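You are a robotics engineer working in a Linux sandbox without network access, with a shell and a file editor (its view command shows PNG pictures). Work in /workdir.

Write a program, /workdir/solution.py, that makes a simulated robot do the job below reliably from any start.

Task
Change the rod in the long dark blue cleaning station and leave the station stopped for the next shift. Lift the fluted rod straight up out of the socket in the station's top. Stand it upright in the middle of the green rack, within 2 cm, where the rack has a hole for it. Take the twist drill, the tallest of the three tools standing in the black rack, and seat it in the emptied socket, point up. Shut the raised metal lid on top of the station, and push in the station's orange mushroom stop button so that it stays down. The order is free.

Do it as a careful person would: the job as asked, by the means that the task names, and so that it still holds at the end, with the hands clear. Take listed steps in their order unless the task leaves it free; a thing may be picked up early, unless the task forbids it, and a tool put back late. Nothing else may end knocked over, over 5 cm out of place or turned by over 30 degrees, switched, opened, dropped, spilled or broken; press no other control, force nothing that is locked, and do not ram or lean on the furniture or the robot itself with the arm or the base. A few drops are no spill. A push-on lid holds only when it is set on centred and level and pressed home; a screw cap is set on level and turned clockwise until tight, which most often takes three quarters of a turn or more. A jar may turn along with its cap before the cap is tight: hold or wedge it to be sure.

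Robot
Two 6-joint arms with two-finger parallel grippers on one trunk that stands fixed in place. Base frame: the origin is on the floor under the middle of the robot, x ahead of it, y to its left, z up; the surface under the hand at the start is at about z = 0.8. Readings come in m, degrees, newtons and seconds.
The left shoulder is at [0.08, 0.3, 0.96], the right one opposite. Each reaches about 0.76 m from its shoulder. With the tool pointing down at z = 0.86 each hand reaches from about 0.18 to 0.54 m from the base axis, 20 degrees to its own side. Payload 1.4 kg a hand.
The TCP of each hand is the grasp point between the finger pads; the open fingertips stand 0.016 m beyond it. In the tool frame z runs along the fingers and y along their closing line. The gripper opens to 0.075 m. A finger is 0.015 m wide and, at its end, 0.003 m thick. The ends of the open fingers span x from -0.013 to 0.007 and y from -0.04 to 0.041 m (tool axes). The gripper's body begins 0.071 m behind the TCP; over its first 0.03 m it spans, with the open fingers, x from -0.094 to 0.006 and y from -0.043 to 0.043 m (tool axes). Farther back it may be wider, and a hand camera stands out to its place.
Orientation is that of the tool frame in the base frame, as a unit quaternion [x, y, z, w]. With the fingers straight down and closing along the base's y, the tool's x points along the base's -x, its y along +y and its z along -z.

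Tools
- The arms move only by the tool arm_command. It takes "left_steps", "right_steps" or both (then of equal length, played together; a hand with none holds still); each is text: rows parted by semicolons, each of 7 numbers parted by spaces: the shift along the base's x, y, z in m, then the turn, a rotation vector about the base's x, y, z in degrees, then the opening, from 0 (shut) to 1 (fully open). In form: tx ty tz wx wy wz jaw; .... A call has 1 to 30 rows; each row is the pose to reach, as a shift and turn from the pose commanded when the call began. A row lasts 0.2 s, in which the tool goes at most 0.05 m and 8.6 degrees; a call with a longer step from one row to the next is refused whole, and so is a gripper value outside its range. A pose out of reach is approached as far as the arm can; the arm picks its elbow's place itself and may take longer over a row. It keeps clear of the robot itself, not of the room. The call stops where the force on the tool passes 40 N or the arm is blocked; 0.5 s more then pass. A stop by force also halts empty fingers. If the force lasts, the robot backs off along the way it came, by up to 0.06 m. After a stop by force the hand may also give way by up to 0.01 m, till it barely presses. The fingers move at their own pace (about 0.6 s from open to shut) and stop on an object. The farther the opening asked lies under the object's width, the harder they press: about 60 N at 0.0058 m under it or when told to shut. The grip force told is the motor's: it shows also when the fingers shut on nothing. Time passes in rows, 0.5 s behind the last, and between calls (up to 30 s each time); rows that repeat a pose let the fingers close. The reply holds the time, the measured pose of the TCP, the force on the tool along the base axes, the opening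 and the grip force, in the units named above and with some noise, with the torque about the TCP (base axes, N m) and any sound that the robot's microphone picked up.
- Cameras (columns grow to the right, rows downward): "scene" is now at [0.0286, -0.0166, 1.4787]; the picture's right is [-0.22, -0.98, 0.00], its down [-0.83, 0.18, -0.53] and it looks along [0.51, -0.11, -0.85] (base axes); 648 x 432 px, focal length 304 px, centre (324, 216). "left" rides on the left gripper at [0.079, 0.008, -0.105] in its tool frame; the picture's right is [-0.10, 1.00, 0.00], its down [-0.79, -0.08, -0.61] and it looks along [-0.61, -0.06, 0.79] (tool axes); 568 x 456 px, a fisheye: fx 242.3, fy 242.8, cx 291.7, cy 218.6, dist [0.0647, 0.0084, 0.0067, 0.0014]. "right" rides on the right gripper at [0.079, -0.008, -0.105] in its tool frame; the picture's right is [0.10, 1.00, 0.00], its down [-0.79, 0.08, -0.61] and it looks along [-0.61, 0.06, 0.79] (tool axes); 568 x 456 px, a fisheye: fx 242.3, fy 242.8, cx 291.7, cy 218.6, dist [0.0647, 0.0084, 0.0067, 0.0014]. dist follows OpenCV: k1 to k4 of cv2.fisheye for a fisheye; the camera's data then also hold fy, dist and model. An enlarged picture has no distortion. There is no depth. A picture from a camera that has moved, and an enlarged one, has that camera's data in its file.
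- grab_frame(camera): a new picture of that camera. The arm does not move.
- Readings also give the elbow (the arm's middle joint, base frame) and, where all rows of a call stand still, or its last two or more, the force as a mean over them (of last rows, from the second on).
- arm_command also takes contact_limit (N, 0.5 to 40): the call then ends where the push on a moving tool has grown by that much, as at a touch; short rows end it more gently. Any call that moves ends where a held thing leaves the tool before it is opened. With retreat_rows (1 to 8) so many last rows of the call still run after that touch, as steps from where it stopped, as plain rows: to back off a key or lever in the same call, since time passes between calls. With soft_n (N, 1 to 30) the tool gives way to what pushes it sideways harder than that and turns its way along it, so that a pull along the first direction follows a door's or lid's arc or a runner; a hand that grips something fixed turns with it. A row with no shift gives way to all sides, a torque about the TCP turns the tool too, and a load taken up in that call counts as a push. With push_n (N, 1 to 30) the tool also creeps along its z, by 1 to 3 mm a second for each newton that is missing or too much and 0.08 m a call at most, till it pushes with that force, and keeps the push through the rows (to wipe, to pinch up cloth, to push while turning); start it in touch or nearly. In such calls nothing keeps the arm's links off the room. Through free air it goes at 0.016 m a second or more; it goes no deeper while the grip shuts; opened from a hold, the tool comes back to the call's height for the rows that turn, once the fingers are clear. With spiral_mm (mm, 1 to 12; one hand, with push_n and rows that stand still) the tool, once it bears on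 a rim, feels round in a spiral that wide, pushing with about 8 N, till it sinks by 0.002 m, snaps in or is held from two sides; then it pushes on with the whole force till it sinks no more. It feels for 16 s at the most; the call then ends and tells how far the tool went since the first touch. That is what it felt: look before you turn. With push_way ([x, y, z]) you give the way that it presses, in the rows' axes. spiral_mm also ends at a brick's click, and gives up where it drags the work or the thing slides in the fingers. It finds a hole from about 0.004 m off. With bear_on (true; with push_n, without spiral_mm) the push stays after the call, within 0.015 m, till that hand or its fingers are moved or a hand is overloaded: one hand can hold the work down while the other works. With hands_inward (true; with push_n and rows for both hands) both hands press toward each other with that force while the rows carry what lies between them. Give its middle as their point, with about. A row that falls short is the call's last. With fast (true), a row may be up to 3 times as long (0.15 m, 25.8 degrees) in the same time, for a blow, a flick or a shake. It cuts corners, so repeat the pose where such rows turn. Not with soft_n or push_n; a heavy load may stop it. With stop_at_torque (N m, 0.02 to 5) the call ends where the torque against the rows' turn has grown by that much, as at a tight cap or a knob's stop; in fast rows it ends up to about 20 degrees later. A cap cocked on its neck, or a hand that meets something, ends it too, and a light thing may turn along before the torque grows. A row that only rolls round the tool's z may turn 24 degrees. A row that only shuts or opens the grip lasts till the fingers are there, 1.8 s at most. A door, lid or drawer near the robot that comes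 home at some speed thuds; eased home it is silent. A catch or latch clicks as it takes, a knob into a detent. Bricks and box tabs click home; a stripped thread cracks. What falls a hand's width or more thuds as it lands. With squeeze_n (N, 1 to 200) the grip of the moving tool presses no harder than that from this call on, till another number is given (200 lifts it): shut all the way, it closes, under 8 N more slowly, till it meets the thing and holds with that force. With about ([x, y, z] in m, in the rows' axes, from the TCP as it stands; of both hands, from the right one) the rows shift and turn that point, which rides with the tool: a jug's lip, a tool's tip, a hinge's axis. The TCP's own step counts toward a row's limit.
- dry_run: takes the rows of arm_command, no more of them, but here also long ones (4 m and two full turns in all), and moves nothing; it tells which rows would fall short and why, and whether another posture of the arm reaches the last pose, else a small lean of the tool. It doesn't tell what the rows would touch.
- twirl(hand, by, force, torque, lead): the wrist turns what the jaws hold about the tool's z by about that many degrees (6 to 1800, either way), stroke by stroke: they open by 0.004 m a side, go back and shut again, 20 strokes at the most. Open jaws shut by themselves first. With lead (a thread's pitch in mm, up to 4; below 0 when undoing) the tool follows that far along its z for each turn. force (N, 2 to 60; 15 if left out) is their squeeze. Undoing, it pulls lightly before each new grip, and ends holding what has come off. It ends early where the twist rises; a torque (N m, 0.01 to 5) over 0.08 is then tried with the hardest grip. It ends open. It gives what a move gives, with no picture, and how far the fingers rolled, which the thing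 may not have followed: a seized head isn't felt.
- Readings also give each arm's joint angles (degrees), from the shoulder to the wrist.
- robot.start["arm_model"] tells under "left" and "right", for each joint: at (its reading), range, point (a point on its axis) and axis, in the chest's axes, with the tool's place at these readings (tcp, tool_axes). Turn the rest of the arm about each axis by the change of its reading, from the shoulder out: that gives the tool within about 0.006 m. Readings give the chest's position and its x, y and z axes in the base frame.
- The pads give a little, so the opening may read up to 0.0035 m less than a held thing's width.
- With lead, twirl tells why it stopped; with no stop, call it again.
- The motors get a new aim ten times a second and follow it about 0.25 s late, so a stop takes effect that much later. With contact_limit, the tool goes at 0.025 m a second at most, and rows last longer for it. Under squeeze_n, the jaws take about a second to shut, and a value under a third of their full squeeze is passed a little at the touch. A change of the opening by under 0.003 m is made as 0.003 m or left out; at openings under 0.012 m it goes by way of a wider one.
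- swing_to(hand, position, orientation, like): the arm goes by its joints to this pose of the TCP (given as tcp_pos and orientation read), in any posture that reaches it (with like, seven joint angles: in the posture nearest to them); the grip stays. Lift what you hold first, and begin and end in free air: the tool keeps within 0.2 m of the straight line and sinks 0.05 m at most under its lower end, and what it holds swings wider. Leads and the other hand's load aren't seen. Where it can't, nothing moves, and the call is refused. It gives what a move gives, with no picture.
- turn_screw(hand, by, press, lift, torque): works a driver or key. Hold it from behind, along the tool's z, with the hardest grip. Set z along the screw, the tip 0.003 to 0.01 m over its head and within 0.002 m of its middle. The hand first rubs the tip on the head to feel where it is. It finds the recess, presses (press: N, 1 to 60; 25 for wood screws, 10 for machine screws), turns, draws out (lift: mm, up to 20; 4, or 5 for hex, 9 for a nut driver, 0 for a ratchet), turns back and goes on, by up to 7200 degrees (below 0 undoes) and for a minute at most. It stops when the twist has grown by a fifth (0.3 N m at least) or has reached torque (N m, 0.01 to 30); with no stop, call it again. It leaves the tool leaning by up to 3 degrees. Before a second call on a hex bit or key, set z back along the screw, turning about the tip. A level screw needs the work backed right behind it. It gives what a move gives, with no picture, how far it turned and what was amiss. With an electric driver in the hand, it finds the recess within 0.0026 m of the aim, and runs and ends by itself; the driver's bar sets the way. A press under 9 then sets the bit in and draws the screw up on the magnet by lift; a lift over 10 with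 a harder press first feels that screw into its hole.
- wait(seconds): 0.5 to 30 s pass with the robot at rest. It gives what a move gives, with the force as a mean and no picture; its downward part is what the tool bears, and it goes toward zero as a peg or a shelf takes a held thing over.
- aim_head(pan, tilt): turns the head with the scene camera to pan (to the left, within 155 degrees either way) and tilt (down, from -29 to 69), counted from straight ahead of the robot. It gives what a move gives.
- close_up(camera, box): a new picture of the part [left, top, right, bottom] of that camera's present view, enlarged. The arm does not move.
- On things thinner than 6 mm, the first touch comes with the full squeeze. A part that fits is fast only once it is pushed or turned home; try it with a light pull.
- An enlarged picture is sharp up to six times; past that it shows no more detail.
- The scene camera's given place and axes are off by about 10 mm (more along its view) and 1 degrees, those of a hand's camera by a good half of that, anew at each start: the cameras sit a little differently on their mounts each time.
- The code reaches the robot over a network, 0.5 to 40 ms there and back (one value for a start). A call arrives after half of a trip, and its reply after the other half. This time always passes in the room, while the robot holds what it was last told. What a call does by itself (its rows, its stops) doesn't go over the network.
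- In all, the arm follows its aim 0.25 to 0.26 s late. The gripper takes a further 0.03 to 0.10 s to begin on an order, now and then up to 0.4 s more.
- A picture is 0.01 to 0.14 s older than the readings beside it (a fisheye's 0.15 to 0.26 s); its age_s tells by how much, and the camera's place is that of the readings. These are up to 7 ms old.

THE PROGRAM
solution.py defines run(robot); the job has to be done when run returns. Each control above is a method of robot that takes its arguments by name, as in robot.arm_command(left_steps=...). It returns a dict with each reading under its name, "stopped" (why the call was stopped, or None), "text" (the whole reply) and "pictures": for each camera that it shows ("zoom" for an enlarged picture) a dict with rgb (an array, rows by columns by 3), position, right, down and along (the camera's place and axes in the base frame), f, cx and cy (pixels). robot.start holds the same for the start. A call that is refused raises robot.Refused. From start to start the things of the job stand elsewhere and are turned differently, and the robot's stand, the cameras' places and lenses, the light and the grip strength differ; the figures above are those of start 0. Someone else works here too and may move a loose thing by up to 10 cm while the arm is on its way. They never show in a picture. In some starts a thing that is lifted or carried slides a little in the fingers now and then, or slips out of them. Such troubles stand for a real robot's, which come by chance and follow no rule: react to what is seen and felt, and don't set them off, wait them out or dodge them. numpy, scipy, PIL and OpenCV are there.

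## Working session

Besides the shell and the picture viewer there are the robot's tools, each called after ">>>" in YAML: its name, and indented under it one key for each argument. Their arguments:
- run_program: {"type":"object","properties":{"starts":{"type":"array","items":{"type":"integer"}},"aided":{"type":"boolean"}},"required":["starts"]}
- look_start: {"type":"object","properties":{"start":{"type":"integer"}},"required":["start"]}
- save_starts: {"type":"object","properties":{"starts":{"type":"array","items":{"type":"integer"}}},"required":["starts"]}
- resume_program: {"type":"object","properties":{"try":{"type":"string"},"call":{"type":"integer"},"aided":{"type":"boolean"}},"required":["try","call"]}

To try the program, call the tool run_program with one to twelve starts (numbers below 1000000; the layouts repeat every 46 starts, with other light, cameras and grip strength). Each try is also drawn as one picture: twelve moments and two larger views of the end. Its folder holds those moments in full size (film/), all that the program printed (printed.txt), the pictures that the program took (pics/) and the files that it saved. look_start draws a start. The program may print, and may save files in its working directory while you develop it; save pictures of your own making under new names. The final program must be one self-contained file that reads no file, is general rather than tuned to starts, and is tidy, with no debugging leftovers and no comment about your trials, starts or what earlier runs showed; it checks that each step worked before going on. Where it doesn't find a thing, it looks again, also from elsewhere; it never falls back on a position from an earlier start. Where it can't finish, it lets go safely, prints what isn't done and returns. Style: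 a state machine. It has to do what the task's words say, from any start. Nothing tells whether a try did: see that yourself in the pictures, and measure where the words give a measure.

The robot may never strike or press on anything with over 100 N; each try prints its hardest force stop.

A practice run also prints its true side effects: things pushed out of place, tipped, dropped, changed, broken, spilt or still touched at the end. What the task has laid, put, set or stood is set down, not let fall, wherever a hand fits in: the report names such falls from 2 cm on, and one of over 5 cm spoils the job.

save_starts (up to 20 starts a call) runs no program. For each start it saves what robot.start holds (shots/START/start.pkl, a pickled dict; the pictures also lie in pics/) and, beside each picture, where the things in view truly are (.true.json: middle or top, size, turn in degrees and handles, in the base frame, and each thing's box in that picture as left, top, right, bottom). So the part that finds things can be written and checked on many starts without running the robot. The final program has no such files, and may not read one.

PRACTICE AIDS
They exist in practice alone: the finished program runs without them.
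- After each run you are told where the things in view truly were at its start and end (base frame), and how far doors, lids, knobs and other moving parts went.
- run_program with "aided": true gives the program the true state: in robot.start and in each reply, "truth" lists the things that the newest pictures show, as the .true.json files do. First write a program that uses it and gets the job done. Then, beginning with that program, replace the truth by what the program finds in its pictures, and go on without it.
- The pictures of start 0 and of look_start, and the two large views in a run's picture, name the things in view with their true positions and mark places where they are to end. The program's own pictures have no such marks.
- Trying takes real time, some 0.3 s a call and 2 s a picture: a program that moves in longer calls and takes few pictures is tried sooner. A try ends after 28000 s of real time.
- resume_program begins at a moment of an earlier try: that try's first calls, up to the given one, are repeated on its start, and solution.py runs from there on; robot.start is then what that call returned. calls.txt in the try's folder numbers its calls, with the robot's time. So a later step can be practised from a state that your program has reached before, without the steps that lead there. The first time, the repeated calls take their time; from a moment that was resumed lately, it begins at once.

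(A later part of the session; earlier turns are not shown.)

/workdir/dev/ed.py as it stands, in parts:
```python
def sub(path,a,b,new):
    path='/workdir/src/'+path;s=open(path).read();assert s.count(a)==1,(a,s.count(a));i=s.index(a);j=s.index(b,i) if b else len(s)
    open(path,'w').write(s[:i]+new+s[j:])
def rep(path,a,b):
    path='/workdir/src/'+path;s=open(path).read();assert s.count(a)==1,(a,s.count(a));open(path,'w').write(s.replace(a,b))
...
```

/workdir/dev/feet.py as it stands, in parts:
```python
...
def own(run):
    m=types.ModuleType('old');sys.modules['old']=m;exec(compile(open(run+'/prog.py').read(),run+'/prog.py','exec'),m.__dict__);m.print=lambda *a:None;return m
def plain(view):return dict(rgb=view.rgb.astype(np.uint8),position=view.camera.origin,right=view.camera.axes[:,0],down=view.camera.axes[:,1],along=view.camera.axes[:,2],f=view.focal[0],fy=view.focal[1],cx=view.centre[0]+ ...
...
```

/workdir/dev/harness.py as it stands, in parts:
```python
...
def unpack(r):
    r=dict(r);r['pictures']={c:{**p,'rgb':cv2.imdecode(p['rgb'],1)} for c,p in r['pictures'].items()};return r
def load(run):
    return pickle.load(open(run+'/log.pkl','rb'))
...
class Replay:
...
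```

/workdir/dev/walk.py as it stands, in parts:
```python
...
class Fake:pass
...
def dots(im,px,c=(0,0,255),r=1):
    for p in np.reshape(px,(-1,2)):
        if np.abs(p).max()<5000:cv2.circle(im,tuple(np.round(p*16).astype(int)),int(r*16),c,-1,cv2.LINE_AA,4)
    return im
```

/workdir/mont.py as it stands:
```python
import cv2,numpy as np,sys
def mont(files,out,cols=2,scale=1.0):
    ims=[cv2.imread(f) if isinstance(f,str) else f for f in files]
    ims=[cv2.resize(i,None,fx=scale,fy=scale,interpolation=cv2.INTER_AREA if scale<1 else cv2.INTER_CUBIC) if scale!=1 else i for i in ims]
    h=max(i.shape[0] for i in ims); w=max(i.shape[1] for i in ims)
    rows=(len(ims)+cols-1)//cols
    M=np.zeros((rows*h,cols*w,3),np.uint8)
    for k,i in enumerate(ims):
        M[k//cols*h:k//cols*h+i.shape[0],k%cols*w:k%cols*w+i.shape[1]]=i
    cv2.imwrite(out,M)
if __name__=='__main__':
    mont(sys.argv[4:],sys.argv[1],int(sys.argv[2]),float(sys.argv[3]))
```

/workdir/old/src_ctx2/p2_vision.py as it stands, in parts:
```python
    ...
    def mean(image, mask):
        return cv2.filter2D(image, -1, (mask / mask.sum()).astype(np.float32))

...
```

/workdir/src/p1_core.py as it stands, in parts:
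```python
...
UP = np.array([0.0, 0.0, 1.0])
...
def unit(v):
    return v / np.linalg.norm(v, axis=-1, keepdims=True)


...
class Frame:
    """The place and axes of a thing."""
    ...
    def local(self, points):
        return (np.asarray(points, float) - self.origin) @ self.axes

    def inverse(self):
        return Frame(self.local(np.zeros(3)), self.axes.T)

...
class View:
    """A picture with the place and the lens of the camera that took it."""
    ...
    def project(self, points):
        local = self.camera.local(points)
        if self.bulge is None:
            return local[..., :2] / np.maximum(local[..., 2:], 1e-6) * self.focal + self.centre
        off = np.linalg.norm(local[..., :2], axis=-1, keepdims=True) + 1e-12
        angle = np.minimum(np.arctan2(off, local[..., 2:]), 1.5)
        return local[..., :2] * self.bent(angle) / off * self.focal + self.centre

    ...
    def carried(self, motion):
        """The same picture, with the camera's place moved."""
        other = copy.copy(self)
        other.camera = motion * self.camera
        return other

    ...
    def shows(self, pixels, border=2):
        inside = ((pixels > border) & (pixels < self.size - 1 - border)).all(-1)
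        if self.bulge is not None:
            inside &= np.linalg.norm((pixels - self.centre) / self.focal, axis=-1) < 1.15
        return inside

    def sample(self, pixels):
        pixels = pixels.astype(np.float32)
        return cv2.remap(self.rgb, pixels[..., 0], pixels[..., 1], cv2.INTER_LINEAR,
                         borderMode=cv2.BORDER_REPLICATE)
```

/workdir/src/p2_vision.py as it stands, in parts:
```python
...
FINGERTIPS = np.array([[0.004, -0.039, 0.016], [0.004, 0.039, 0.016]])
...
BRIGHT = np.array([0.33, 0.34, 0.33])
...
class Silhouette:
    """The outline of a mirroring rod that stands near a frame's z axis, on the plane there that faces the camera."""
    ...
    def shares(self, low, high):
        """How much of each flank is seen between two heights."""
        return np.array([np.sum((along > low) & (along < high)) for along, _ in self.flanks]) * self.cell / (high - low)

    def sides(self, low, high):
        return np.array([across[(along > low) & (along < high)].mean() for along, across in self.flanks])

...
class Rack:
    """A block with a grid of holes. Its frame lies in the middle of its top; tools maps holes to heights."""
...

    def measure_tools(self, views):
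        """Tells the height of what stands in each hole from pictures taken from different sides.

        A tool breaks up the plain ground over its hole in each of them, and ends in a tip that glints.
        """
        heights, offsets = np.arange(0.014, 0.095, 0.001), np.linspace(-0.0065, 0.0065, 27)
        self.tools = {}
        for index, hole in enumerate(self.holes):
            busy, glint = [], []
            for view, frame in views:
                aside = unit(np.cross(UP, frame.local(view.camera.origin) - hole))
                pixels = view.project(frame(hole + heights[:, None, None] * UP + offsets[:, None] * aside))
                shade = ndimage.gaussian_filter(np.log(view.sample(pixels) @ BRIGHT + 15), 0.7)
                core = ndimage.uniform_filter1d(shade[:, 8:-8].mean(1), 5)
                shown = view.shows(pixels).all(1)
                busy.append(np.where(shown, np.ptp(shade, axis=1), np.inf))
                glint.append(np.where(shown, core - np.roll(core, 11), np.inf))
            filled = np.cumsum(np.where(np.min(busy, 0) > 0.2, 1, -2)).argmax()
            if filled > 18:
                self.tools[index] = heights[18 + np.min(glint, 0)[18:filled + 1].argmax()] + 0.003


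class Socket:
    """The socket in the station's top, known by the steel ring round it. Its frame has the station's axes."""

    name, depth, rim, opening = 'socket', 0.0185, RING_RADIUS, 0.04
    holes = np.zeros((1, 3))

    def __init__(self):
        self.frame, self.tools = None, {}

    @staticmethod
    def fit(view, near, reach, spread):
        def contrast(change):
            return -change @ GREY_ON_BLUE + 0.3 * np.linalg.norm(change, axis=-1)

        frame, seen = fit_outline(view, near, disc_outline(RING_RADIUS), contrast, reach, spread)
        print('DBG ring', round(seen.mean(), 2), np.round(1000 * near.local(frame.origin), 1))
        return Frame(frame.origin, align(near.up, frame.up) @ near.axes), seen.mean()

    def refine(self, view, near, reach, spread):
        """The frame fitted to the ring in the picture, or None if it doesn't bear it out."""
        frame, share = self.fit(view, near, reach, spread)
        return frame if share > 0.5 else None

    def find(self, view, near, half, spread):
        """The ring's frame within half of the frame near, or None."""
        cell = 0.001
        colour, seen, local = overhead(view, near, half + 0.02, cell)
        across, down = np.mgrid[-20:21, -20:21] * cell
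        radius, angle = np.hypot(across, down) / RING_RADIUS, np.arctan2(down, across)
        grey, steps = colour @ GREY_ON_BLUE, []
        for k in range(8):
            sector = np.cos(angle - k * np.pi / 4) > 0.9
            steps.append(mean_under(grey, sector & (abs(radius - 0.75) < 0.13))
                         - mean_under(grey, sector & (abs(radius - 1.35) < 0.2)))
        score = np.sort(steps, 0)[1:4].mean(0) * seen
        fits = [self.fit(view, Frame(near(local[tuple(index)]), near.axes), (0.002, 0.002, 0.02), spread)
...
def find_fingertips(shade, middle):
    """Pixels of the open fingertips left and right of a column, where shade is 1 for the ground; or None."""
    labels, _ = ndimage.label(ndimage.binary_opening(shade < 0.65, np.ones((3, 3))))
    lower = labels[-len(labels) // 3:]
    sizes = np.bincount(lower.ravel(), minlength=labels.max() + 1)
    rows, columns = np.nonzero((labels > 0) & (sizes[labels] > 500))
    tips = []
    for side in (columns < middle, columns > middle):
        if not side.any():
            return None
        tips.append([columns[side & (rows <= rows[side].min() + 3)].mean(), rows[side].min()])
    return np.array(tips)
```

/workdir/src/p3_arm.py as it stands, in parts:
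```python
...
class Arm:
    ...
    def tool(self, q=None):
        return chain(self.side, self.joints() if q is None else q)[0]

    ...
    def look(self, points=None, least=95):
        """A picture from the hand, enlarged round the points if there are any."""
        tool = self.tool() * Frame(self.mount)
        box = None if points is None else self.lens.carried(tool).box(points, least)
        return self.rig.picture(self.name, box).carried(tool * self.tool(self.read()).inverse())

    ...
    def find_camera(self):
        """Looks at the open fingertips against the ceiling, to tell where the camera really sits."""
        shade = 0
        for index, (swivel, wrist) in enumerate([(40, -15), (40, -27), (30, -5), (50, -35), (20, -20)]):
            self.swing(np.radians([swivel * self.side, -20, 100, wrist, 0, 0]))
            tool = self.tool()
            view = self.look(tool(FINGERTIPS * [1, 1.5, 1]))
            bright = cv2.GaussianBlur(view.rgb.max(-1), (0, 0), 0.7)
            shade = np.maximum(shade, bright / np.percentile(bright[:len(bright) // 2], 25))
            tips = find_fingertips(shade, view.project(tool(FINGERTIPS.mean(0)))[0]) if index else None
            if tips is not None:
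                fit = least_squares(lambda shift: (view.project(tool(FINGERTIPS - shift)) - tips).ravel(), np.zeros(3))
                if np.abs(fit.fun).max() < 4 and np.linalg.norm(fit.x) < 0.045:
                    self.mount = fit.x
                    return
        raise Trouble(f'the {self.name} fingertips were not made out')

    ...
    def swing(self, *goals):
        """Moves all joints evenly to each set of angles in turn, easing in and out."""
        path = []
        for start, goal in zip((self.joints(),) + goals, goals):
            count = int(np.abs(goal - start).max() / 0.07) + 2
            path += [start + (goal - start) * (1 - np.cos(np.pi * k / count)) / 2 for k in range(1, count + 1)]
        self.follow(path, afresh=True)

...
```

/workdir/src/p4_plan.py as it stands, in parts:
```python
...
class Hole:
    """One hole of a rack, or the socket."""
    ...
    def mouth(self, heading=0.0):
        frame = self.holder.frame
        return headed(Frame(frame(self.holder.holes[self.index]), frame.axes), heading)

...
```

View /workdir/pics/m.png

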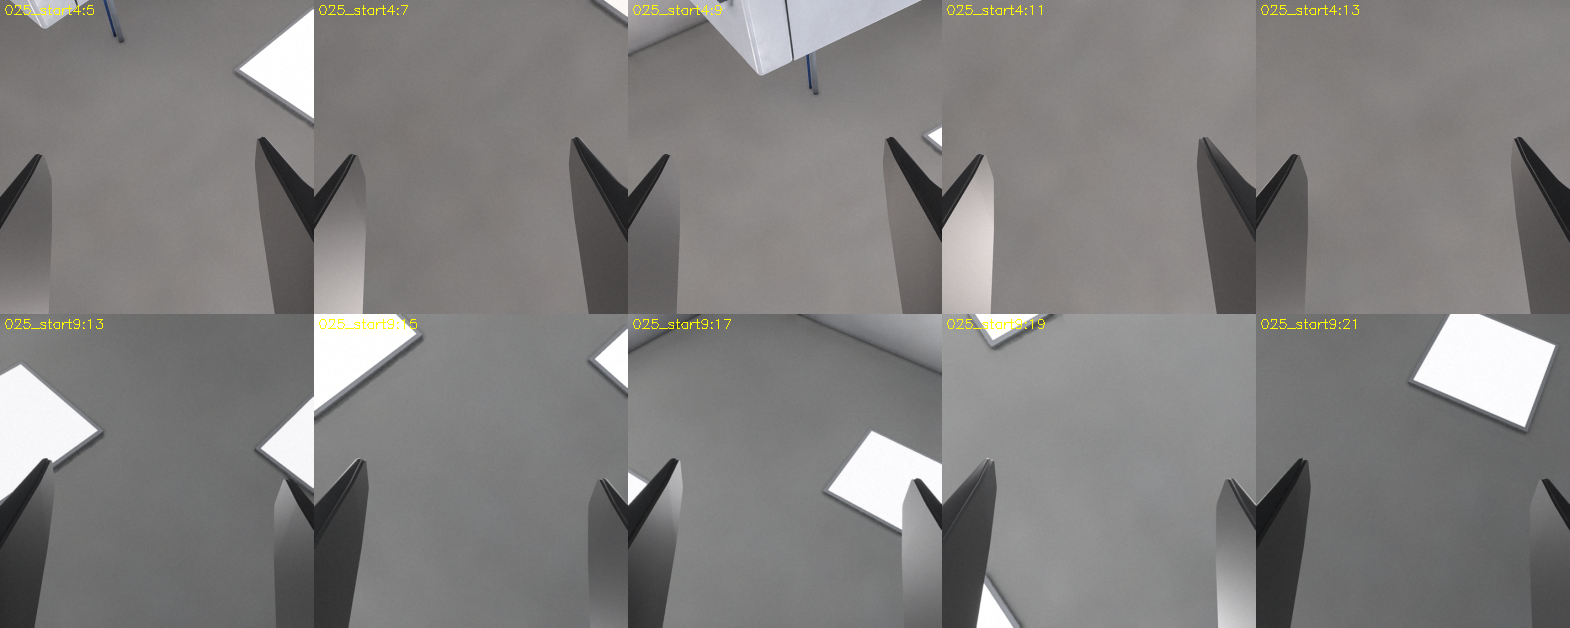

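View /workdir/pics/m2.png

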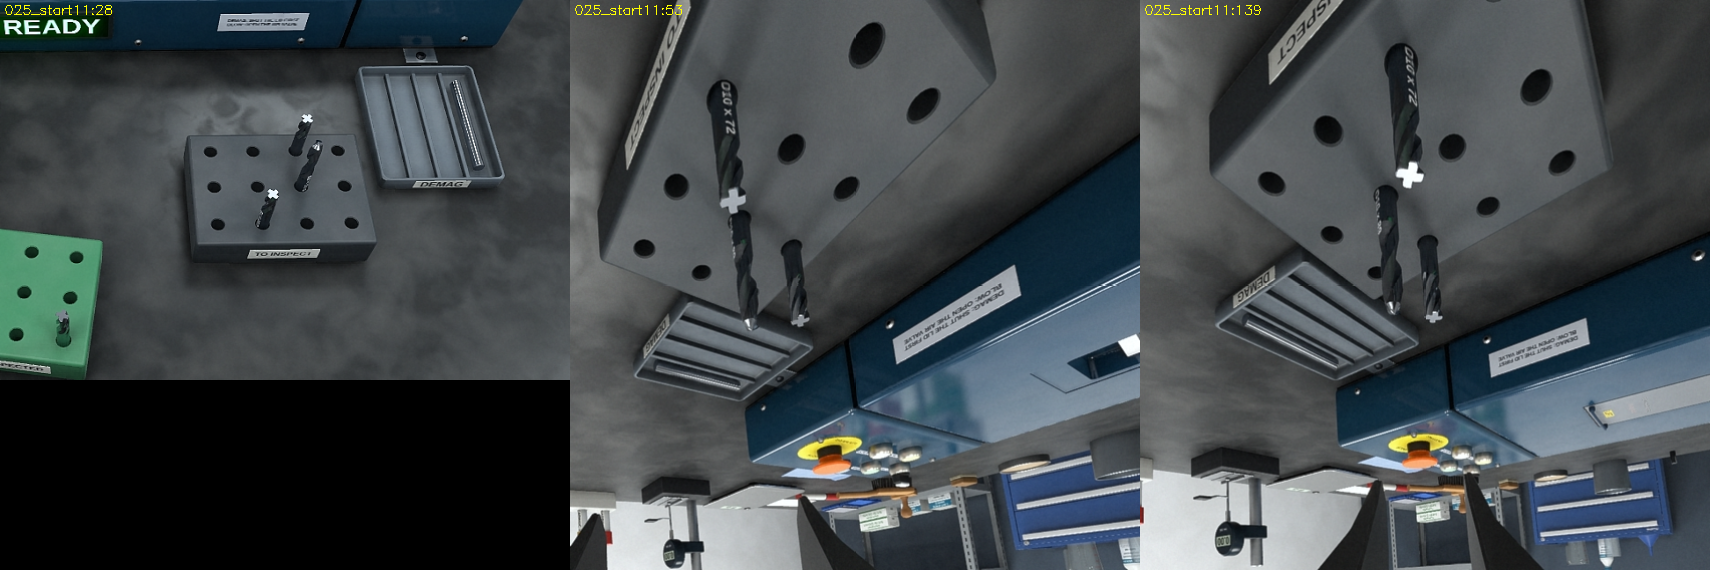

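```bash
cd /workdir/dev; ls; cat walk.py harness.py rep.py ed.py wrapper.py; ls ../runs | wc -l; ls ../runs | tr '\n' ' '
```

```text
__pycache__
an1.py
an10.py
an11.py
an12.py
an13.py
an14.py
an15.py
an16.py
an17.py
an18.py
an19.py
an2.py
an20.py
an21.py
an3.py
an4.py
an5.py
an6.py
an7.py
an8.py
an9.py
base.py
ed.py
feas.py
feet.pkl
feet.py
fit1.py
foot2.py
foot3.py
foot4.py
harness.py
moves.pkl
pv.py
rep.py
show.sh
stops.py
vis.py
walk.py
wrapper.py
import sys; sys.path.insert(0,'/workdir/dev');sys.path.insert(0,'/workdir')
from harness import *
P=module();globals().update({k:v for k,v in P.__dict__.items() if not k.startswith('__')})
from mont import mont
class Fake:pass
def walk(run):
    """yields (call number, name, kw, view, arms, truth) for each picture"""
    st,log=load(run);rig=Fake();rig.robot=Fake();rig.robot.start=unpack(st);rig.readings=dict(st)
    arms={h:Arm(rig,h) for h in('left','right')};T={}
    def note(r):
        t=r.get('truth') or [];t=t['things'] if isinstance(t,dict) else t
        for x in t:T[x['name']]=x
    note(st)
    for i,(n,kw,r) in enumerate(log):
        if isinstance(r,tuple):continue
        rig.readings.update(r);note(r)
        for c,p in unpack(r)['pictures'].items():
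            v=View(p);h=kw['camera']
            if h in arms:
                a=arms[h];v=v.carried(a.tool()*Frame(a.mount)*a.tool(a.read()).inverse())
            yield i+1,h,kw,v,arms,T
def bgr(v):return np.ascontiguousarray(v.rgb[...,::-1].astype(np.uint8))
def dots(im,px,c=(0,0,255),r=1):
    for p in np.reshape(px,(-1,2)):
        if np.abs(p).max()<5000:cv2.circle(im,tuple(np.round(p*16).astype(int)),int(r*16),c,-1,cv2.LINE_AA,4)
    return im
import pickle,os,sys,json,numpy as np,cv2,glob,time
np.set_printoptions(precision=4,suppress=True,linewidth=170)
class Logger:
    """Wraps the robot, keeps every call; hides the truth from the program."""
    def __init__(s,robot):
        s.robot=robot;s.Refused=robot.Refused;s.log=[];s.full=robot.start
        s.start={k:v for k,v in robot.start.items() if k!='truth'};s.truth={}
        s.note(robot.start)
    def note(s,r):
        T=r.get('truth') or []
        if isinstance(T,dict):T=T['things']
        for t in T:s.truth[t['name']]=t
    def __getattr__(s,name):
        def f(**kw):
            try:r=getattr(s.robot,name)(**kw)
            except s.Refused as e:
                s.log.append((name,kw,('refused',str(e))));raise
            s.log.append((name,kw,pack(r)));s.note(r)
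            return {k:v for k,v in r.items() if k!='truth'}
        return f
    def save(s):pickle.dump((pack(s.full),s.log),open('log.pkl','wb'))
def pack(r):
    r=dict(r);r['pictures']={c:{**p,'rgb':cv2.imencode('.png',p['rgb'],[cv2.IMWRITE_PNG_COMPRESSION,1])[1]} for c,p in r.get('pictures',{}).items()};return r
def unpack(r):
    r=dict(r);r['pictures']={c:{**p,'rgb':cv2.imdecode(p['rgb'],1)} for c,p in r['pictures'].items()};return r
def load(run):
    return pickle.load(open(run+'/log.pkl','rb'))
class End(BaseException):pass
class Replay:
    class Refused(Exception):pass
    def __init__(s,run):
        st,s.log=load(run);s.start=unpack(st);s.i=0;s.truth={};s.note(st)
    note=Logger.note
    def __getattr__(s,name):
        def f(**kw):
            if s.i>=len(s.log) or s.log[s.i][0]!=name:raise End(f'call {s.i+1} {name} vs {s.log[s.i][0] if s.i<len(s.log) else None}')
            r=s.log[s.i][2];s.i+=1
            if isinstance(r,tuple):raise s.Refused(r[1])
            s.note(r);return unpack(r)
        return f
def source():
    return '\n\n'.join(open(f).read() for f in sorted(glob.glob('/workdir/src/p*.py')))
def module():
    import types
    src=source();m=types.ModuleType('prog');sys.modules['prog']=m
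    path='/tmp/prog_%d.py'%os.getpid();open(path,'w').write(src)
    exec(compile(src,path,'exec'),m.__dict__);return m
from walk import *
import builtins,traceback
def replay(run,hook=None):
    r=Replay('/workdir/runs/'+run);P.print=lambda *a:builtins.print(r.i,*a)
    job=P.Job(r);state=job.next_part
    try:
        while state:
            name=state.__name__;state=state()
            if hook:hook(job,name,r)
    except (End,Trouble) as e:
        print('END',e)
        if hook:hook(job,'end',r)
    return job,r
if __name__=='__main__':
    def hook(job,name,r):
        print(name,r.i)
        if job.socket:
            T=r.truth
            print('  socket',job.socket.origin-T['station rod socket']['top'],job.socket.up,'green',job.green.frame.origin-T['finished rod rack']['centre'],'black',job.black.frame.origin-T['incoming rod rack']['centre'])
        print('  ',[(a.mount*1000).round(1) for a in job.arms],[np.degrees(a.bias).round(1) for a in job.arms])
    for run in sys.argv[1:]:replay(run,hook)
def sub(path,a,b,new):
    path='/workdir/src/'+path;s=open(path).read();assert s.count(a)==1,(a,s.count(a));i=s.index(a);j=s.index(b,i) if b else len(s)
    open(path,'w').write(s[:i]+new+s[j:])
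def rep(path,a,b):
    path='/workdir/src/'+path;s=open(path).read();assert s.count(a)==1,(a,s.count(a));open(path,'w').write(s.replace(a,b))
C,V,A,L,J='p1_core.py','p2_vision.py','p3_arm.py','p4_plan.py','p5_job.py'
import sys; sys.path.insert(0,'/workdir/dev')
from harness import *
import traceback, builtins
P=module()
def run(robot):
    robot=Logger(robot);out=open('dbg.txt','w');open('prog.py','w').write(source())
    def pr(*a):
        builtins.print(len(robot.log),*a,file=out,flush=True)
        if not str(a[0]).startswith('DBG'):builtins.print(*a)
    P.print=pr
    try: P.run(robot)
    except Exception as e: traceback.print_exc(file=out);out.flush();print('EXC',repr(e))
    finally: robot.save()
55
004_start0 005_start1 006_start13 006_start2 006_start34 006_start6 007_start1 008_start1 009_start1 009_start2 010_start13 010_start6 011_start6 012_start12 012_start8 013_start12 013_start8 014_start0 014_start12 014_start20 014_start22 014_start25 014_start7 015_start1 015_start8 016_start1 016_start8 017_start1 017_start8 018_start1 018_start12 018_start2 018_start8 019_start1 019_start12 019_start2 019_start25 019_start27 019_start5 020_start1 021_start1 022_start1 023_start2 023_start25 023_start27 023_start28 023_start29 023_start3 024_start2 025_start10 025_start11 025_start2 025_start3 025_start4 025_start9 
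```

```bash
cd /workdir/dev; cat > tips.py <<'E'
from walk import *
import os
# collects the fingertip pictures of all runs
data=[]
for run in sorted(glob.glob('/workdir/runs/0[12]*')):
    if not os.path.exists(run+'/log.pkl'):continue
    st,log=load(run);rig=Fake();rig.robot=Fake();rig.robot.start=unpack(st);rig.readings=dict(st)
    arms={h:Arm(rig,h) for h in('left','right')};got={'left':[],'right':[]}
    for i,(n,kw,r) in enumerate(log):
        if isinstance(r,tuple):continue
        if n=='aim_head':break
        rig.readings.update(r)
        if n=='close_up' and kw['camera'] in got:
            a=arms[kw['camera']];v=View(unpack(r)['pictures']['zoom']).carried(a.tool().inverse())
            if len(got[a.name])<5:got[a.name].append((v.rgb.astype(np.uint8),v.camera.origin,v.camera.axes,v.focal,v.centre))
    for h in got:
        if got[h]:data.append((run.split('/')[-1],h,got[h]))
pickle.dump(data,open('tips.pkl','wb'));print(len(data))
E
python3 tips.py
cat > tips2.py <<'E'
from walk import *
def mk(t):
    v=View.__new__(View);v.rgb=t[0].astype(np.float32);v.camera=Frame(t[1],t[2]);v.focal=t[3];v.centre=t[4];v.bulge=None;v.size=np.array(v.rgb.shape[1::-1]);return v
def find2(shade, middle):
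    labels, _ = ndimage.label(ndimage.binary_opening(shade < 0.65, np.ones((3, 3))))
    lower = labels[-len(labels) // 2:]
    sizes = np.bincount(lower.ravel(), minlength=labels.max() + 1)
    rows, columns = np.nonzero((labels > 0) & (sizes[labels] > 500))
    tips = []
    for side in (columns < middle, columns > middle):
        if not side.any():
            return None
        tips.append([columns[side & (rows <= rows[side].min() + 3)].mean(), rows[side].min()])
    return np.array(tips)
seen=set();ims=[]
for run,h,pics in pickle.load(open('tips.pkl','rb')):
    key=(run.split('_')[1],h)
    if key in seen:continue
    seen.add(key);shade=0;out=[]
    for i,t in enumerate(pics):
        view=mk(t);bright = cv2.GaussianBlur(view.rgb.max(-1), (0, 0), 0.7)
        shade = np.maximum(shade, bright / np.percentile(bright[:len(bright) // 2], 25))
        if not i:continue
        for f in (find_fingertips,find2):
            tips=f(shade,view.project(FINGERTIPS.mean(0))[0])
            if tips is None:out.append(None);continue
            fit = least_squares(lambda shift: (view.project(FINGERTIPS - shift) - tips).ravel(), np.zeros(3))
            out.append((np.round(1000*fit.x,1).tolist(),round(float(np.abs(fit.fun).max()),1)))
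    print(run,h,out[:4])
    im=cv2.cvtColor((np.clip(shade,0,1)*255).astype(np.uint8),cv2.COLOR_GRAY2BGR)
    if tips is not None:dots(im,tips,r=4)
    ims.append(cv2.resize(im,(190,190),interpolation=cv2.INTER_AREA))
while len(ims)%9:ims.append(ims[0]*0)
cv2.imwrite('/workdir/pics/m.png',np.vstack([np.hstack(ims[k:k+9]) for k in range(0,len(ims),9)]))
E
python3 tips2.py
```

```text
Traceback (most recent call last):
  File "/workdir/dev/tips.py", line 7, in <module>
    st,log=load(run);rig=Fake();rig.robot=Fake();rig.robot.start=unpack(st);rig.readings=dict(st)
                                                                 ~~~~~~^^^^
  File "/workdir/dev/harness.py", line 25, in unpack
    r=dict(r);r['pictures']={c:{**p,'rgb':cv2.imdecode(p['rgb'],1)} for c,p in r['pictures'].items()};return r
                                          ~~~~~~~~~~~~^^^^^^^^^^^^
cv2.error: OpenCV(4.12.0) /io/opencv/modules/imgcodecs/src/loadsave.cpp:1268: error: (-215:Assertion failed) buf.checkVector(1, CV_8U) > 0 in function 'imdecode_'

Traceback (most recent call last):
  File "/workdir/dev/tips2.py", line 16, in <module>
    for run,h,pics in pickle.load(open('tips.pkl','rb')):
                                  ~~~~^^^^^^^^^^^^^^^^^
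FileNotFoundError: [Errno 2] No such file or directory: 'tips.pkl'
```

View /workdir/pics/m.png

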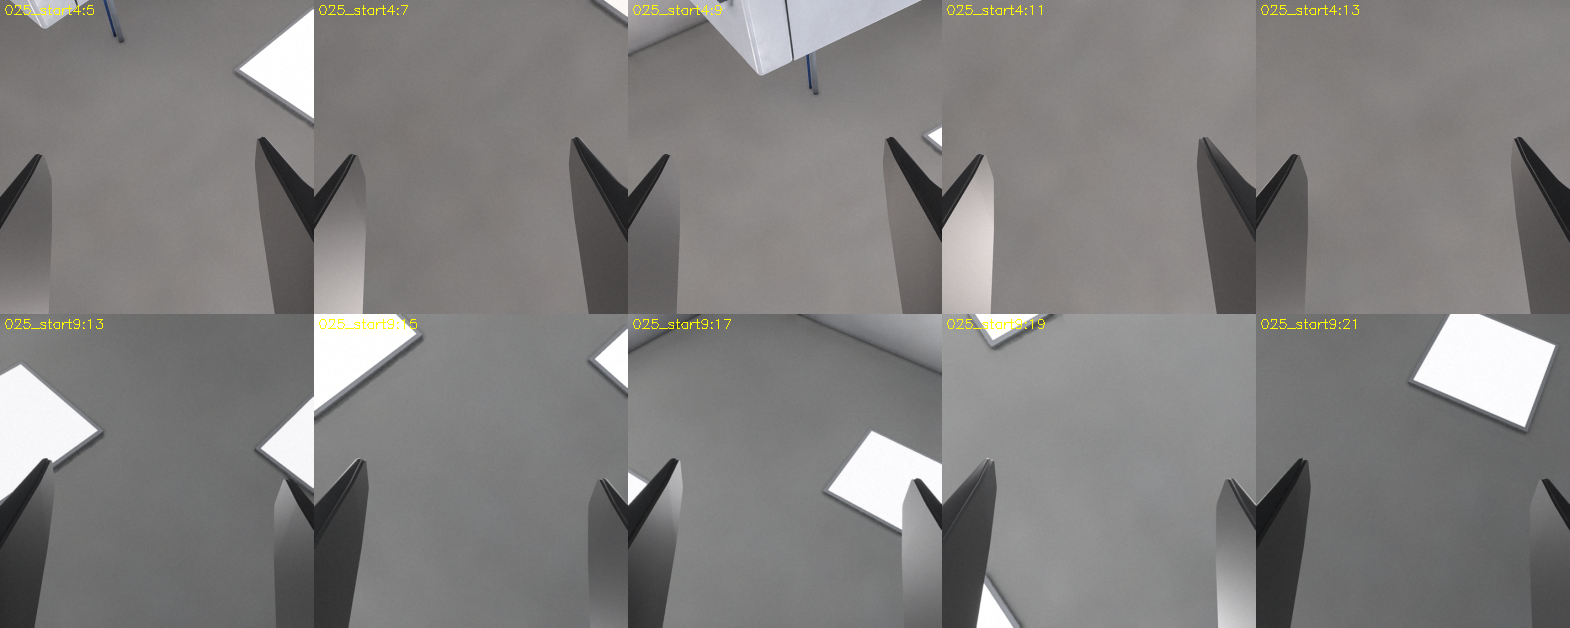

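```bash
cd /workdir/dev; sed -i "s#for run in sorted(glob.glob('/workdir/runs/0\[12\]\*')):#for run in sorted(glob.glob('/workdir/runs/0[12]*')):\n    if run.split('/')[-1]<'012':continue#" tips.py; python3 tips.py && python3 tips2.py
```

```text
65
014_start0 left []Traceback (most recent call last):
  File "/workdir/dev/tips2.py", line 31, in <module>
    if tips is not None:dots(im,tips,r=4)
       ^^^^
NameError: name 'tips' is not defined
```

View /workdir/pics/m.png

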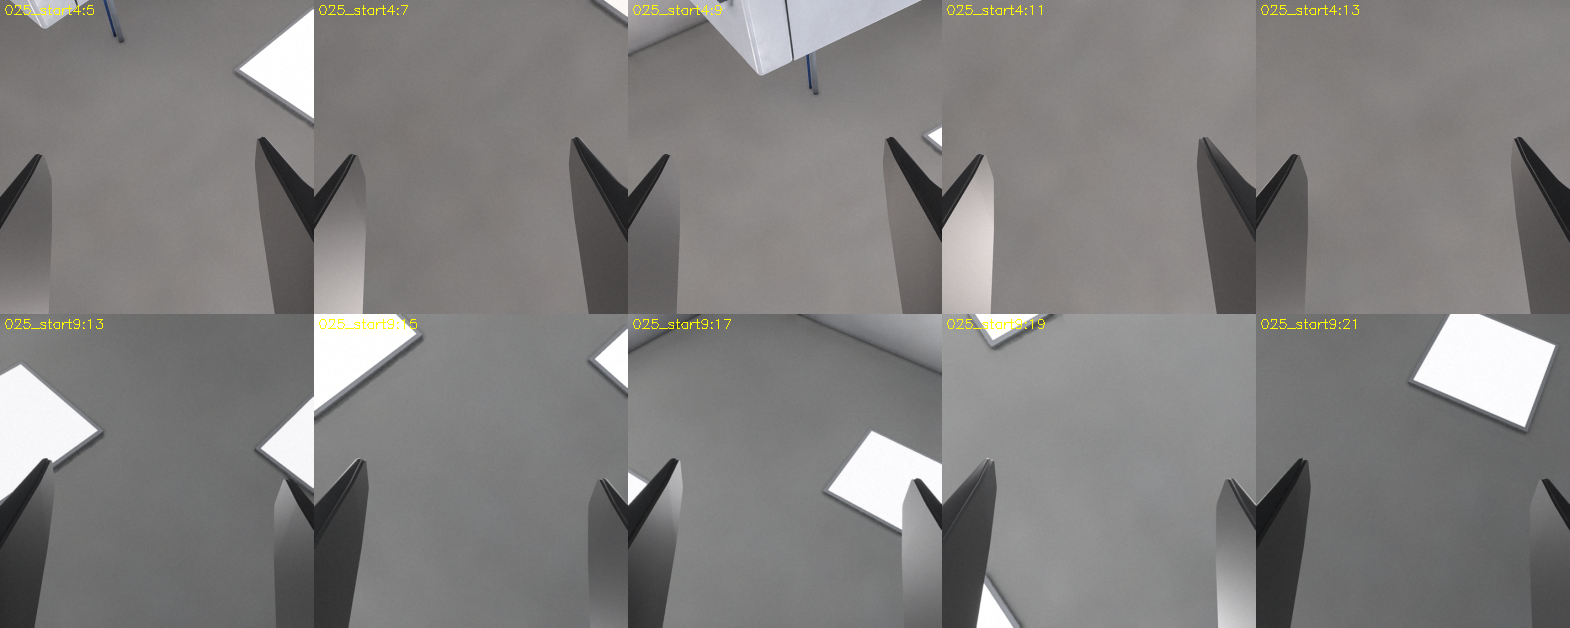

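```bash
cd /workdir/dev; sed -i "s#    key=(run.split('_')\[1\],h)#    if len(pics)<2:continue\n    key=(run.split('_')[1],h)#" tips2.py; python3 tips2.py
```

```text
015_start8 left [([-0.3, -8.0, -5.5], 0.9), ([-0.3, -8.0, -5.5], 0.9)]
015_start8 right [([0.7, -6.1, 6.7], 0.0), ([0.7, -6.1, 6.7], 0.0)]
016_start1 left [([3.0, 1.3, -0.2], 1.0), ([3.0, 1.3, -0.2], 1.0)]
016_start1 right [([-0.8, -3.4, -1.9], 1.8), ([-0.8, -3.4, -1.9], 1.8)]
018_start12 left [([-0.3, -0.1, 14.1], 0.8), ([-0.3, -0.1, 14.1], 0.8)]
018_start12 right [([-3.1, 1.8, 2.9], 2.5), ([-3.1, 1.8, 2.9], 2.5)]
018_start2 left [([-12.5, 1.9, 3.9], 1.0), ([-12.5, 1.9, 3.9], 1.0)]
018_start2 right [([4.3, 2.8, -0.5], 1.1), ([4.3, 2.8, -0.5], 1.1)]
019_start25 left [([-10.0, -0.0, 23.9], 0.7), ([-10.0, -0.0, 23.9], 0.7)]
019_start25 right [([-5.5, -1.6, -0.7], 1.1), ([-5.5, -1.6, -0.7], 1.1)]
019_start27 left [([0.2, -1.7, -7.4], 2.2), ([0.2, -1.7, -7.4], 2.2)]
019_start27 right [([-5.7, 1.9, -1.8], 0.0), ([-5.7, 1.9, -1.8], 0.0)]
019_start5 left [([-0.3, -0.5, 3.2], 1.7), ([-0.3, -0.5, 3.2], 1.7)]
019_start5 right [([-2.0, 2.6, 9.2], 0.5), ([-2.0, 2.6, 9.2], 0.5)]
023_start28 left [([-1.9, -0.3, 4.4], 1.1), ([-1.9, -0.3, 4.4], 1.1)]
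023_start28 right [([-3.4, -2.6, -0.2], 2.4), ([-3.4, -2.6, -0.2], 2.4)]
023_start29 left [([-0.4, -4.2, 1.6], 1.7), ([-0.4, -4.2, 1.6], 1.7)]
023_start29 right [([-1.2, 0.4, -4.0], 1.0), ([-1.2, 0.4, -4.0], 1.0)]
023_start3 left [([1.9, -5.2, 4.8], 2.3), ([1.9, -5.2, 4.8], 2.3)]
023_start3 right [([-7.5, 0.6, 11.6], 1.6), ([-7.5, 0.6, 11.6], 1.6)]
025_start10 left [([0.1, 3.4, -12.9], 0.5), ([0.1, 3.4, -12.9], 0.5)]
025_start10 right [([0.4, -2.4, 2.0], 0.8), ([0.4, -2.4, 2.0], 0.8)]
025_start11 left [([3.1, -1.3, -1.7], 0.5), ([3.1, -1.3, -1.7], 0.5)]
025_start11 right [([2.0, -2.1, -0.7], 1.6), ([2.0, -2.1, -0.7], 1.6)]
025_start4 left [None, ([-13.3, 0.8, 11.9], 2.6), None, ([-13.5, 0.7, 11.9], 2.2)]
025_start9 left [([3.1, -0.3, -2.2], 1.7), ([3.1, -0.3, -2.2], 1.7), ([4.6, 0.3, -0.2], 2.9), ([4.6, 0.3, -0.2], 2.9)]
025_start9 right [None, ([-16.1, -0.5, 22.2], 0.3), None, ([-16.0, -0.3, 22.9], 0.0)]
```

```bash
cd /workdir/dev; cat feet.py | head -50; python3 - <<'E'
from ed import *
rep(V,"lower = labels[-len(labels) // 3:]","lower = labels[len(labels) // 2:]")
sub(A,"        shade = 0\n","                fit = least","""        shades = []
        for swivel, wrist in ((40, -15), (40, -27), (30, -5), (50, -35), (20, -20), (45, -8)):
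            self.swing(np.radians([swivel * self.side, -20, 100, wrist, 0, 0]))
            tool = self.tool()
            view = self.look(tool(FINGERTIPS * [1, 1.7, 1]))
            bright = cv2.GaussianBlur(view.rgb.max(-1), (0, 0), 0.7)
            shades.append(bright / np.percentile(bright[:len(bright) // 2], 25))
            if len(shades) < 2:
                continue
            tips = find_fingertips(np.maximum(*shades[-2:]), view.project(tool(FINGERTIPS.mean(0)))[0])
            if tips is not None:
""")
E
grep -n "def find_camera" -A 22 ../src/p3_arm.py; ls ../runs/*/prog.py
```

```text
# collects the arguments of vision functions by replaying runs with their own program
import sys,types,io,contextlib
from harness import *
def own(run):
    m=types.ModuleType('old');sys.modules['old']=m;exec(compile(open(run+'/prog.py').read(),run+'/prog.py','exec'),m.__dict__);m.print=lambda *a:None;return m
def plain(view):return dict(rgb=view.rgb.astype(np.uint8),position=view.camera.origin,right=view.camera.axes[:,0],down=view.camera.axes[:,1],along=view.camera.axes[:,2],f=view.focal[0],fy=view.focal[1],cx=view.centre[0]+.5,cy=view.centre[1]+.5,**({} if view.bulge is None else dict(model='fisheye',dist=view.bulge)))
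if __name__=='__main__':
    path='/workdir/dev/feet.pkl';D=pickle.load(open(path,'rb')) if os.path.exists(path) else []
    for run in sum([sorted(glob.glob('/workdir/runs/'+p)) for p in sys.argv[1:]],[]):
        if any(d['run']==os.path.basename(run) for d in D):continue
        m=own(run);r=Replay(run)
        if not hasattr(m,'fit_foot'):continue
        of=m.fit_foot
        def ff(view,foot,play,*a):
            out=of(view,foot,play,*a)
            p=plain(view);p['rgb']=cv2.imencode('.png',p['rgb'])[1]
            D.append(dict(run=os.path.basename(run),i=r.i,pic=p,foot=(foot.origin,foot.axes),play=play,old=getattr(out,'origin',out)));return out
        m.fit_foot=ff
        try:m.run(r)
        except (End,Exception) as e:print(run,repr(e)[:80])
    pickle.dump(D,open(path,'wb'));print(len(D))
75:    def find_camera(self):
76-        """Looks at the open fingertips against the ceiling, to tell where the camera really sits."""
77-        shades = []
78-        for swivel, wrist in ((40, -15), (40, -27), (30, -5), (50, -35), (20, -20), (45, -8)):
79-            self.swing(np.radians([swivel * self.side, -20, 100, wrist, 0, 0]))
80-            tool = self.tool()
81-            view = self.look(tool(FINGERTIPS * [1, 1.7, 1]))
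82-            bright = cv2.GaussianBlur(view.rgb.max(-1), (0, 0), 0.7)
83-            shades.append(bright / np.percentile(bright[:len(bright) // 2], 25))
84-            if len(shades) < 2:
85-                continue
86-            tips = find_fingertips(np.maximum(*shades[-2:]), view.project(tool(FINGERTIPS.mean(0)))[0])
87-            if tips is not None:
88-                fit = least_squares(lambda shift: (view.project(tool(FINGERTIPS - shift)) - tips).ravel(), np.zeros(3))
89-                if np.abs(fit.fun).max() < 4 and np.linalg.norm(fit.x) < 0.045:
90-                    self.mount = fit.x
91-                    return
92-        raise Trouble(f'the {self.name} fingertips were not made out')
93-
94-    def learn(self, frame, height):
95-        """Works a level thing of known height, just seen, into the joints' errors; gives its frame anew."""
96-        seen = self.tool().inverse() * frame
97-        moves = jacobian(self.side, self.joints(), frame.origin)[[4, 3, 2]] * [[1], [-1], [1]]
../runs/015_start1/prog.py
../runs/015_start8/prog.py
../runs/016_start1/prog.py
../runs/016_start8/prog.py
../runs/017_start1/prog.py
../runs/017_start8/prog.py
../runs/018_start1/prog.py
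../runs/018_start12/prog.py
../runs/018_start2/prog.py
../runs/018_start8/prog.py
../runs/019_start1/prog.py
../runs/019_start12/prog.py
../runs/019_start2/prog.py
../runs/019_start25/prog.py
../runs/019_start27/prog.py
../runs/019_start5/prog.py
../runs/023_start2/prog.py
../runs/023_start25/prog.py
../runs/023_start27/prog.py
../runs/023_start28/prog.py
../runs/023_start29/prog.py
../runs/023_start3/prog.py
../runs/025_start10/prog.py
../runs/025_start11/prog.py
../runs/025_start2/prog.py
../runs/025_start3/prog.py
../runs/025_start4/prog.py
../runs/025_start9/prog.py
```

```bash
cd /workdir/dev; cat > tools.py <<'E'
# collects the arguments of measure_tools by replaying runs with their own program
from feet import *
class Done(BaseException):pass
path='/workdir/dev/tools.pkl';D=pickle.load(open(path,'rb')) if os.path.exists(path) else []
for run in sum([sorted(glob.glob('/workdir/runs/'+p)) for p in sys.argv[1:]],[]):
    name=os.path.basename(run)
    if any(d['run'].split('_')[1]==name.split('_')[1] for d in D) or not os.path.exists(run+'/prog.py'):continue
    m=own(run);r=Replay(run)
    if not hasattr(m.Rack,'measure_tools'):continue
    of=m.Rack.measure_tools
    def ff(self,views):
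        of(self,views);vs=[]
        for v,f in views:
            p=plain(v);p['rgb']=cv2.imencode('.png',p['rgb'])[1];vs.append((p,f.origin,f.axes))
        D.append(dict(run=name,rows=self.rows,views=vs,old=dict(self.tools)))
        if self.rows==4:raise Done()
    m.Rack.measure_tools=ff
    try:m.run(r)
    except Done:pass
    except (End,Exception) as e:print(run,repr(e)[:80])
pickle.dump(D,open(path,'wb'));print(len(D))
E
time python3 tools.py '025*' '023*' '019*' '018*'
cat > tools2.py <<'E'
from walk import *
for d in pickle.load(open('tools.pkl','rb')):
    rack=Rack('r',d['rows'],d['rows']==3);views=[(View({**p,'rgb':cv2.imdecode(p['rgb'],1)}),Frame(o,a)) for p,o,a in d['views']]
    out=[]
    for view,frame in views:
        row=[]
        for hole in rack.holes:
            way=unit((frame.local(view.camera.origin)-hole)*[1,1,0]);side=np.cross(UP,way)
            patch=np.linspace(0.0085,0.014,8)[:,None,None]*way+np.linspace(-0.003,0.003,7)[:,None]*side
            far,near=(np.log(view.sample(view.project(frame(hole+s*patch)))@BRIGHT+15) for s in (-1,1))
            ok=view.shows(view.project(frame(hole)))
            row.append(np.mean(np.abs(far-np.median(near))) if ok else 9)
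        out.append(row)
    m=np.min(out,0)
    print(d['run'],{k:round(float(v),3) for k,v in d['old'].items()},'occ',np.round([m[k] for k in d['old']],2),'empty max',np.round(max(m[k] for k in range(len(m)) if k not in d['old']),2))
E
python3 tools2.py
```

```text
16
025_start10 {2: 0.05} occ [0.64] empty max 0.02
025_start10 {2: 0.046, 5: 0.062, 9: 0.047} occ [0.54 0.64 0.63] empty max 0.07
025_start11 {0: 0.047} occ [0.71] empty max 0.02
025_start11 {2: 0.049, 4: 0.081, 5: 0.062, 9: 0.048} occ [0.62 0.03 0.56 0.67] empty max 0.05
025_start2 {2: 0.044} occ [0.63] empty max 0.02
025_start2 {2: 0.049, 5: 0.061, 9: 0.049} occ [0.54 0.55 0.61] empty max 0.04
025_start3 {8: 0.047} occ [0.37] empty max 0.02
025_start3 {2: 0.045, 5: 0.06, 9: 0.048} occ [0.43 0.48 0.62] empty max 0.06
023_start25 {2: 0.047, 5: 0.062, 9: 0.047} occ [0.41 0.44 0.62] empty max 0.07
023_start27 {2: 0.045, 5: 0.06, 9: 0.047} occ [0.52 0.62 0.68] empty max 0.06
023_start28 {2: 0.048, 5: 0.062, 9: 0.048} occ [0.61 0.56 0.58] empty max 0.08
023_start29 {2: 0.047, 5: 0.061, 9: 0.047} occ [0.49 0.55 0.58] empty max 0.05
019_start1 {2: 0.049, 5: 0.061, 9: 0.048} occ [0.52 0.52 0.57] empty max 0.05
019_start12 {2: 0.046, 5: 0.06, 9: 0.049} occ [0.47 0.55 0.37] empty max 0.06
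019_start5 {2: 0.048, 5: 0.061, 9: 0.047} occ [0.66 0.38 0.68] empty max 0.05
018_start8 {2: 0.048, 5: 0.062, 9: 0.047} occ [0.6  0.45 0.59] empty max 0.05
real	0m29.556s
user	0m30.294s
sys	0m0.826s
```

```bash
cd /workdir/dev; python3 - <<'E'
from ed import *
sub(V,"    def measure_tools(self, views):","            busy, glint = [], []",'''    @staticmethod
    def hides_top(view, frame, hole):
        """Whether something hides the rack's plain top right behind a hole."""
        way = unit((frame.local(view.camera.origin) - hole) * [1, 1, 0])
        patch = np.linspace(0.0085, 0.014, 8)[:, None, None] * way + np.outer(np.arange(-3, 4), np.cross(UP, way)) / 1000
        behind, before = (np.log(view.sample(view.project(frame(hole + k * patch))) @ BRIGHT + 15) for k in (-1, 1))
        return np.abs(behind - np.median(before)).mean() > 0.18 or not view.shows(view.project(frame(hole)))

    def measure_tools(self, views):
        """Tells the height of what stands in each hole from pictures taken from different sides.

        A tool breaks up the plain ground over its hole in each of them, and ends in a tip that glints.
        """
        heights, offsets = np.arange(0.014, 0.085, 0.001), np.linspace(-0.0065, 0.0065, 27)
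        self.tools = {}
        for index, hole in enumerate(self.holes):
            if not all(self.hides_top(view, frame, hole) for view, frame in views):
                continue
''')
E
cat > tools3.py <<'E'
from walk import *
for d in pickle.load(open('tools.pkl','rb')):
    rack=Rack('r',d['rows'],d['rows']==3);views=[(View({**p,'rgb':cv2.imdecode(p['rgb'],1)}),Frame(o,a)) for p,o,a in d['views']]
    rack.measure_tools(views)
    s=''
    for v,f in views[1:]:
        rack.frame=f
        for k in rack.tools:
            sil=Silhouette(v,Hole(rack,k).mouth(),0.003,0.016);s+=str(sil.shares(0.003,0.016).round(1))
    print(d['run'],{k:round(float(v),3) for k,v in rack.tools.items()},s)
E
python3 tools3.py
```

```text
025_start10 {2: 0.05} [0.8 0.5]
025_start10 {2: 0.046, 5: 0.062, 9: 0.047} [1. 1.][1. 1.][1. 1.]
025_start11 {0: 0.047} [1. 1.]
025_start11 {2: 0.049, 5: 0.062, 9: 0.048} [0.8 1. ][1. 1.][1. 1.]
025_start2 {2: 0.044} [0.8 0.8]
025_start2 {2: 0.049, 5: 0.061, 9: 0.049} [1. 1.][1. 1.][1. 1.]
025_start3 {8: 0.047} [1.  0.4]
025_start3 {2: 0.045, 5: 0.06, 9: 0.048} [1. 1.][1. 1.][1. 1.]
023_start25 {2: 0.047, 5: 0.062, 9: 0.047} [0.6 1. ][1.  0.6][1. 1.]
023_start27 {2: 0.045, 5: 0.06, 9: 0.047} [1. 1.][1. 1.][1. 1.]
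023_start28 {2: 0.048, 5: 0.062, 9: 0.048} [0.6 1. ][1.  0.5][1.  0.4]
023_start29 {2: 0.047, 5: 0.061, 9: 0.047} [0.8 1. ][1.  0.9][1. 1.]
019_start1 {2: 0.049, 5: 0.061, 9: 0.048} [1. 1.][1. 1.][1. 1.]
019_start12 {2: 0.046, 5: 0.06, 9: 0.049} [0.6 1. ][0.8 0.5][0.9 0.5]
019_start5 {2: 0.048, 5: 0.061, 9: 0.047} [1. 1.][1.  0.3][1.  0.8]
018_start8 {2: 0.048, 5: 0.062, 9: 0.047} [0.7 1. ][1.  0.7][1. 1.]
```

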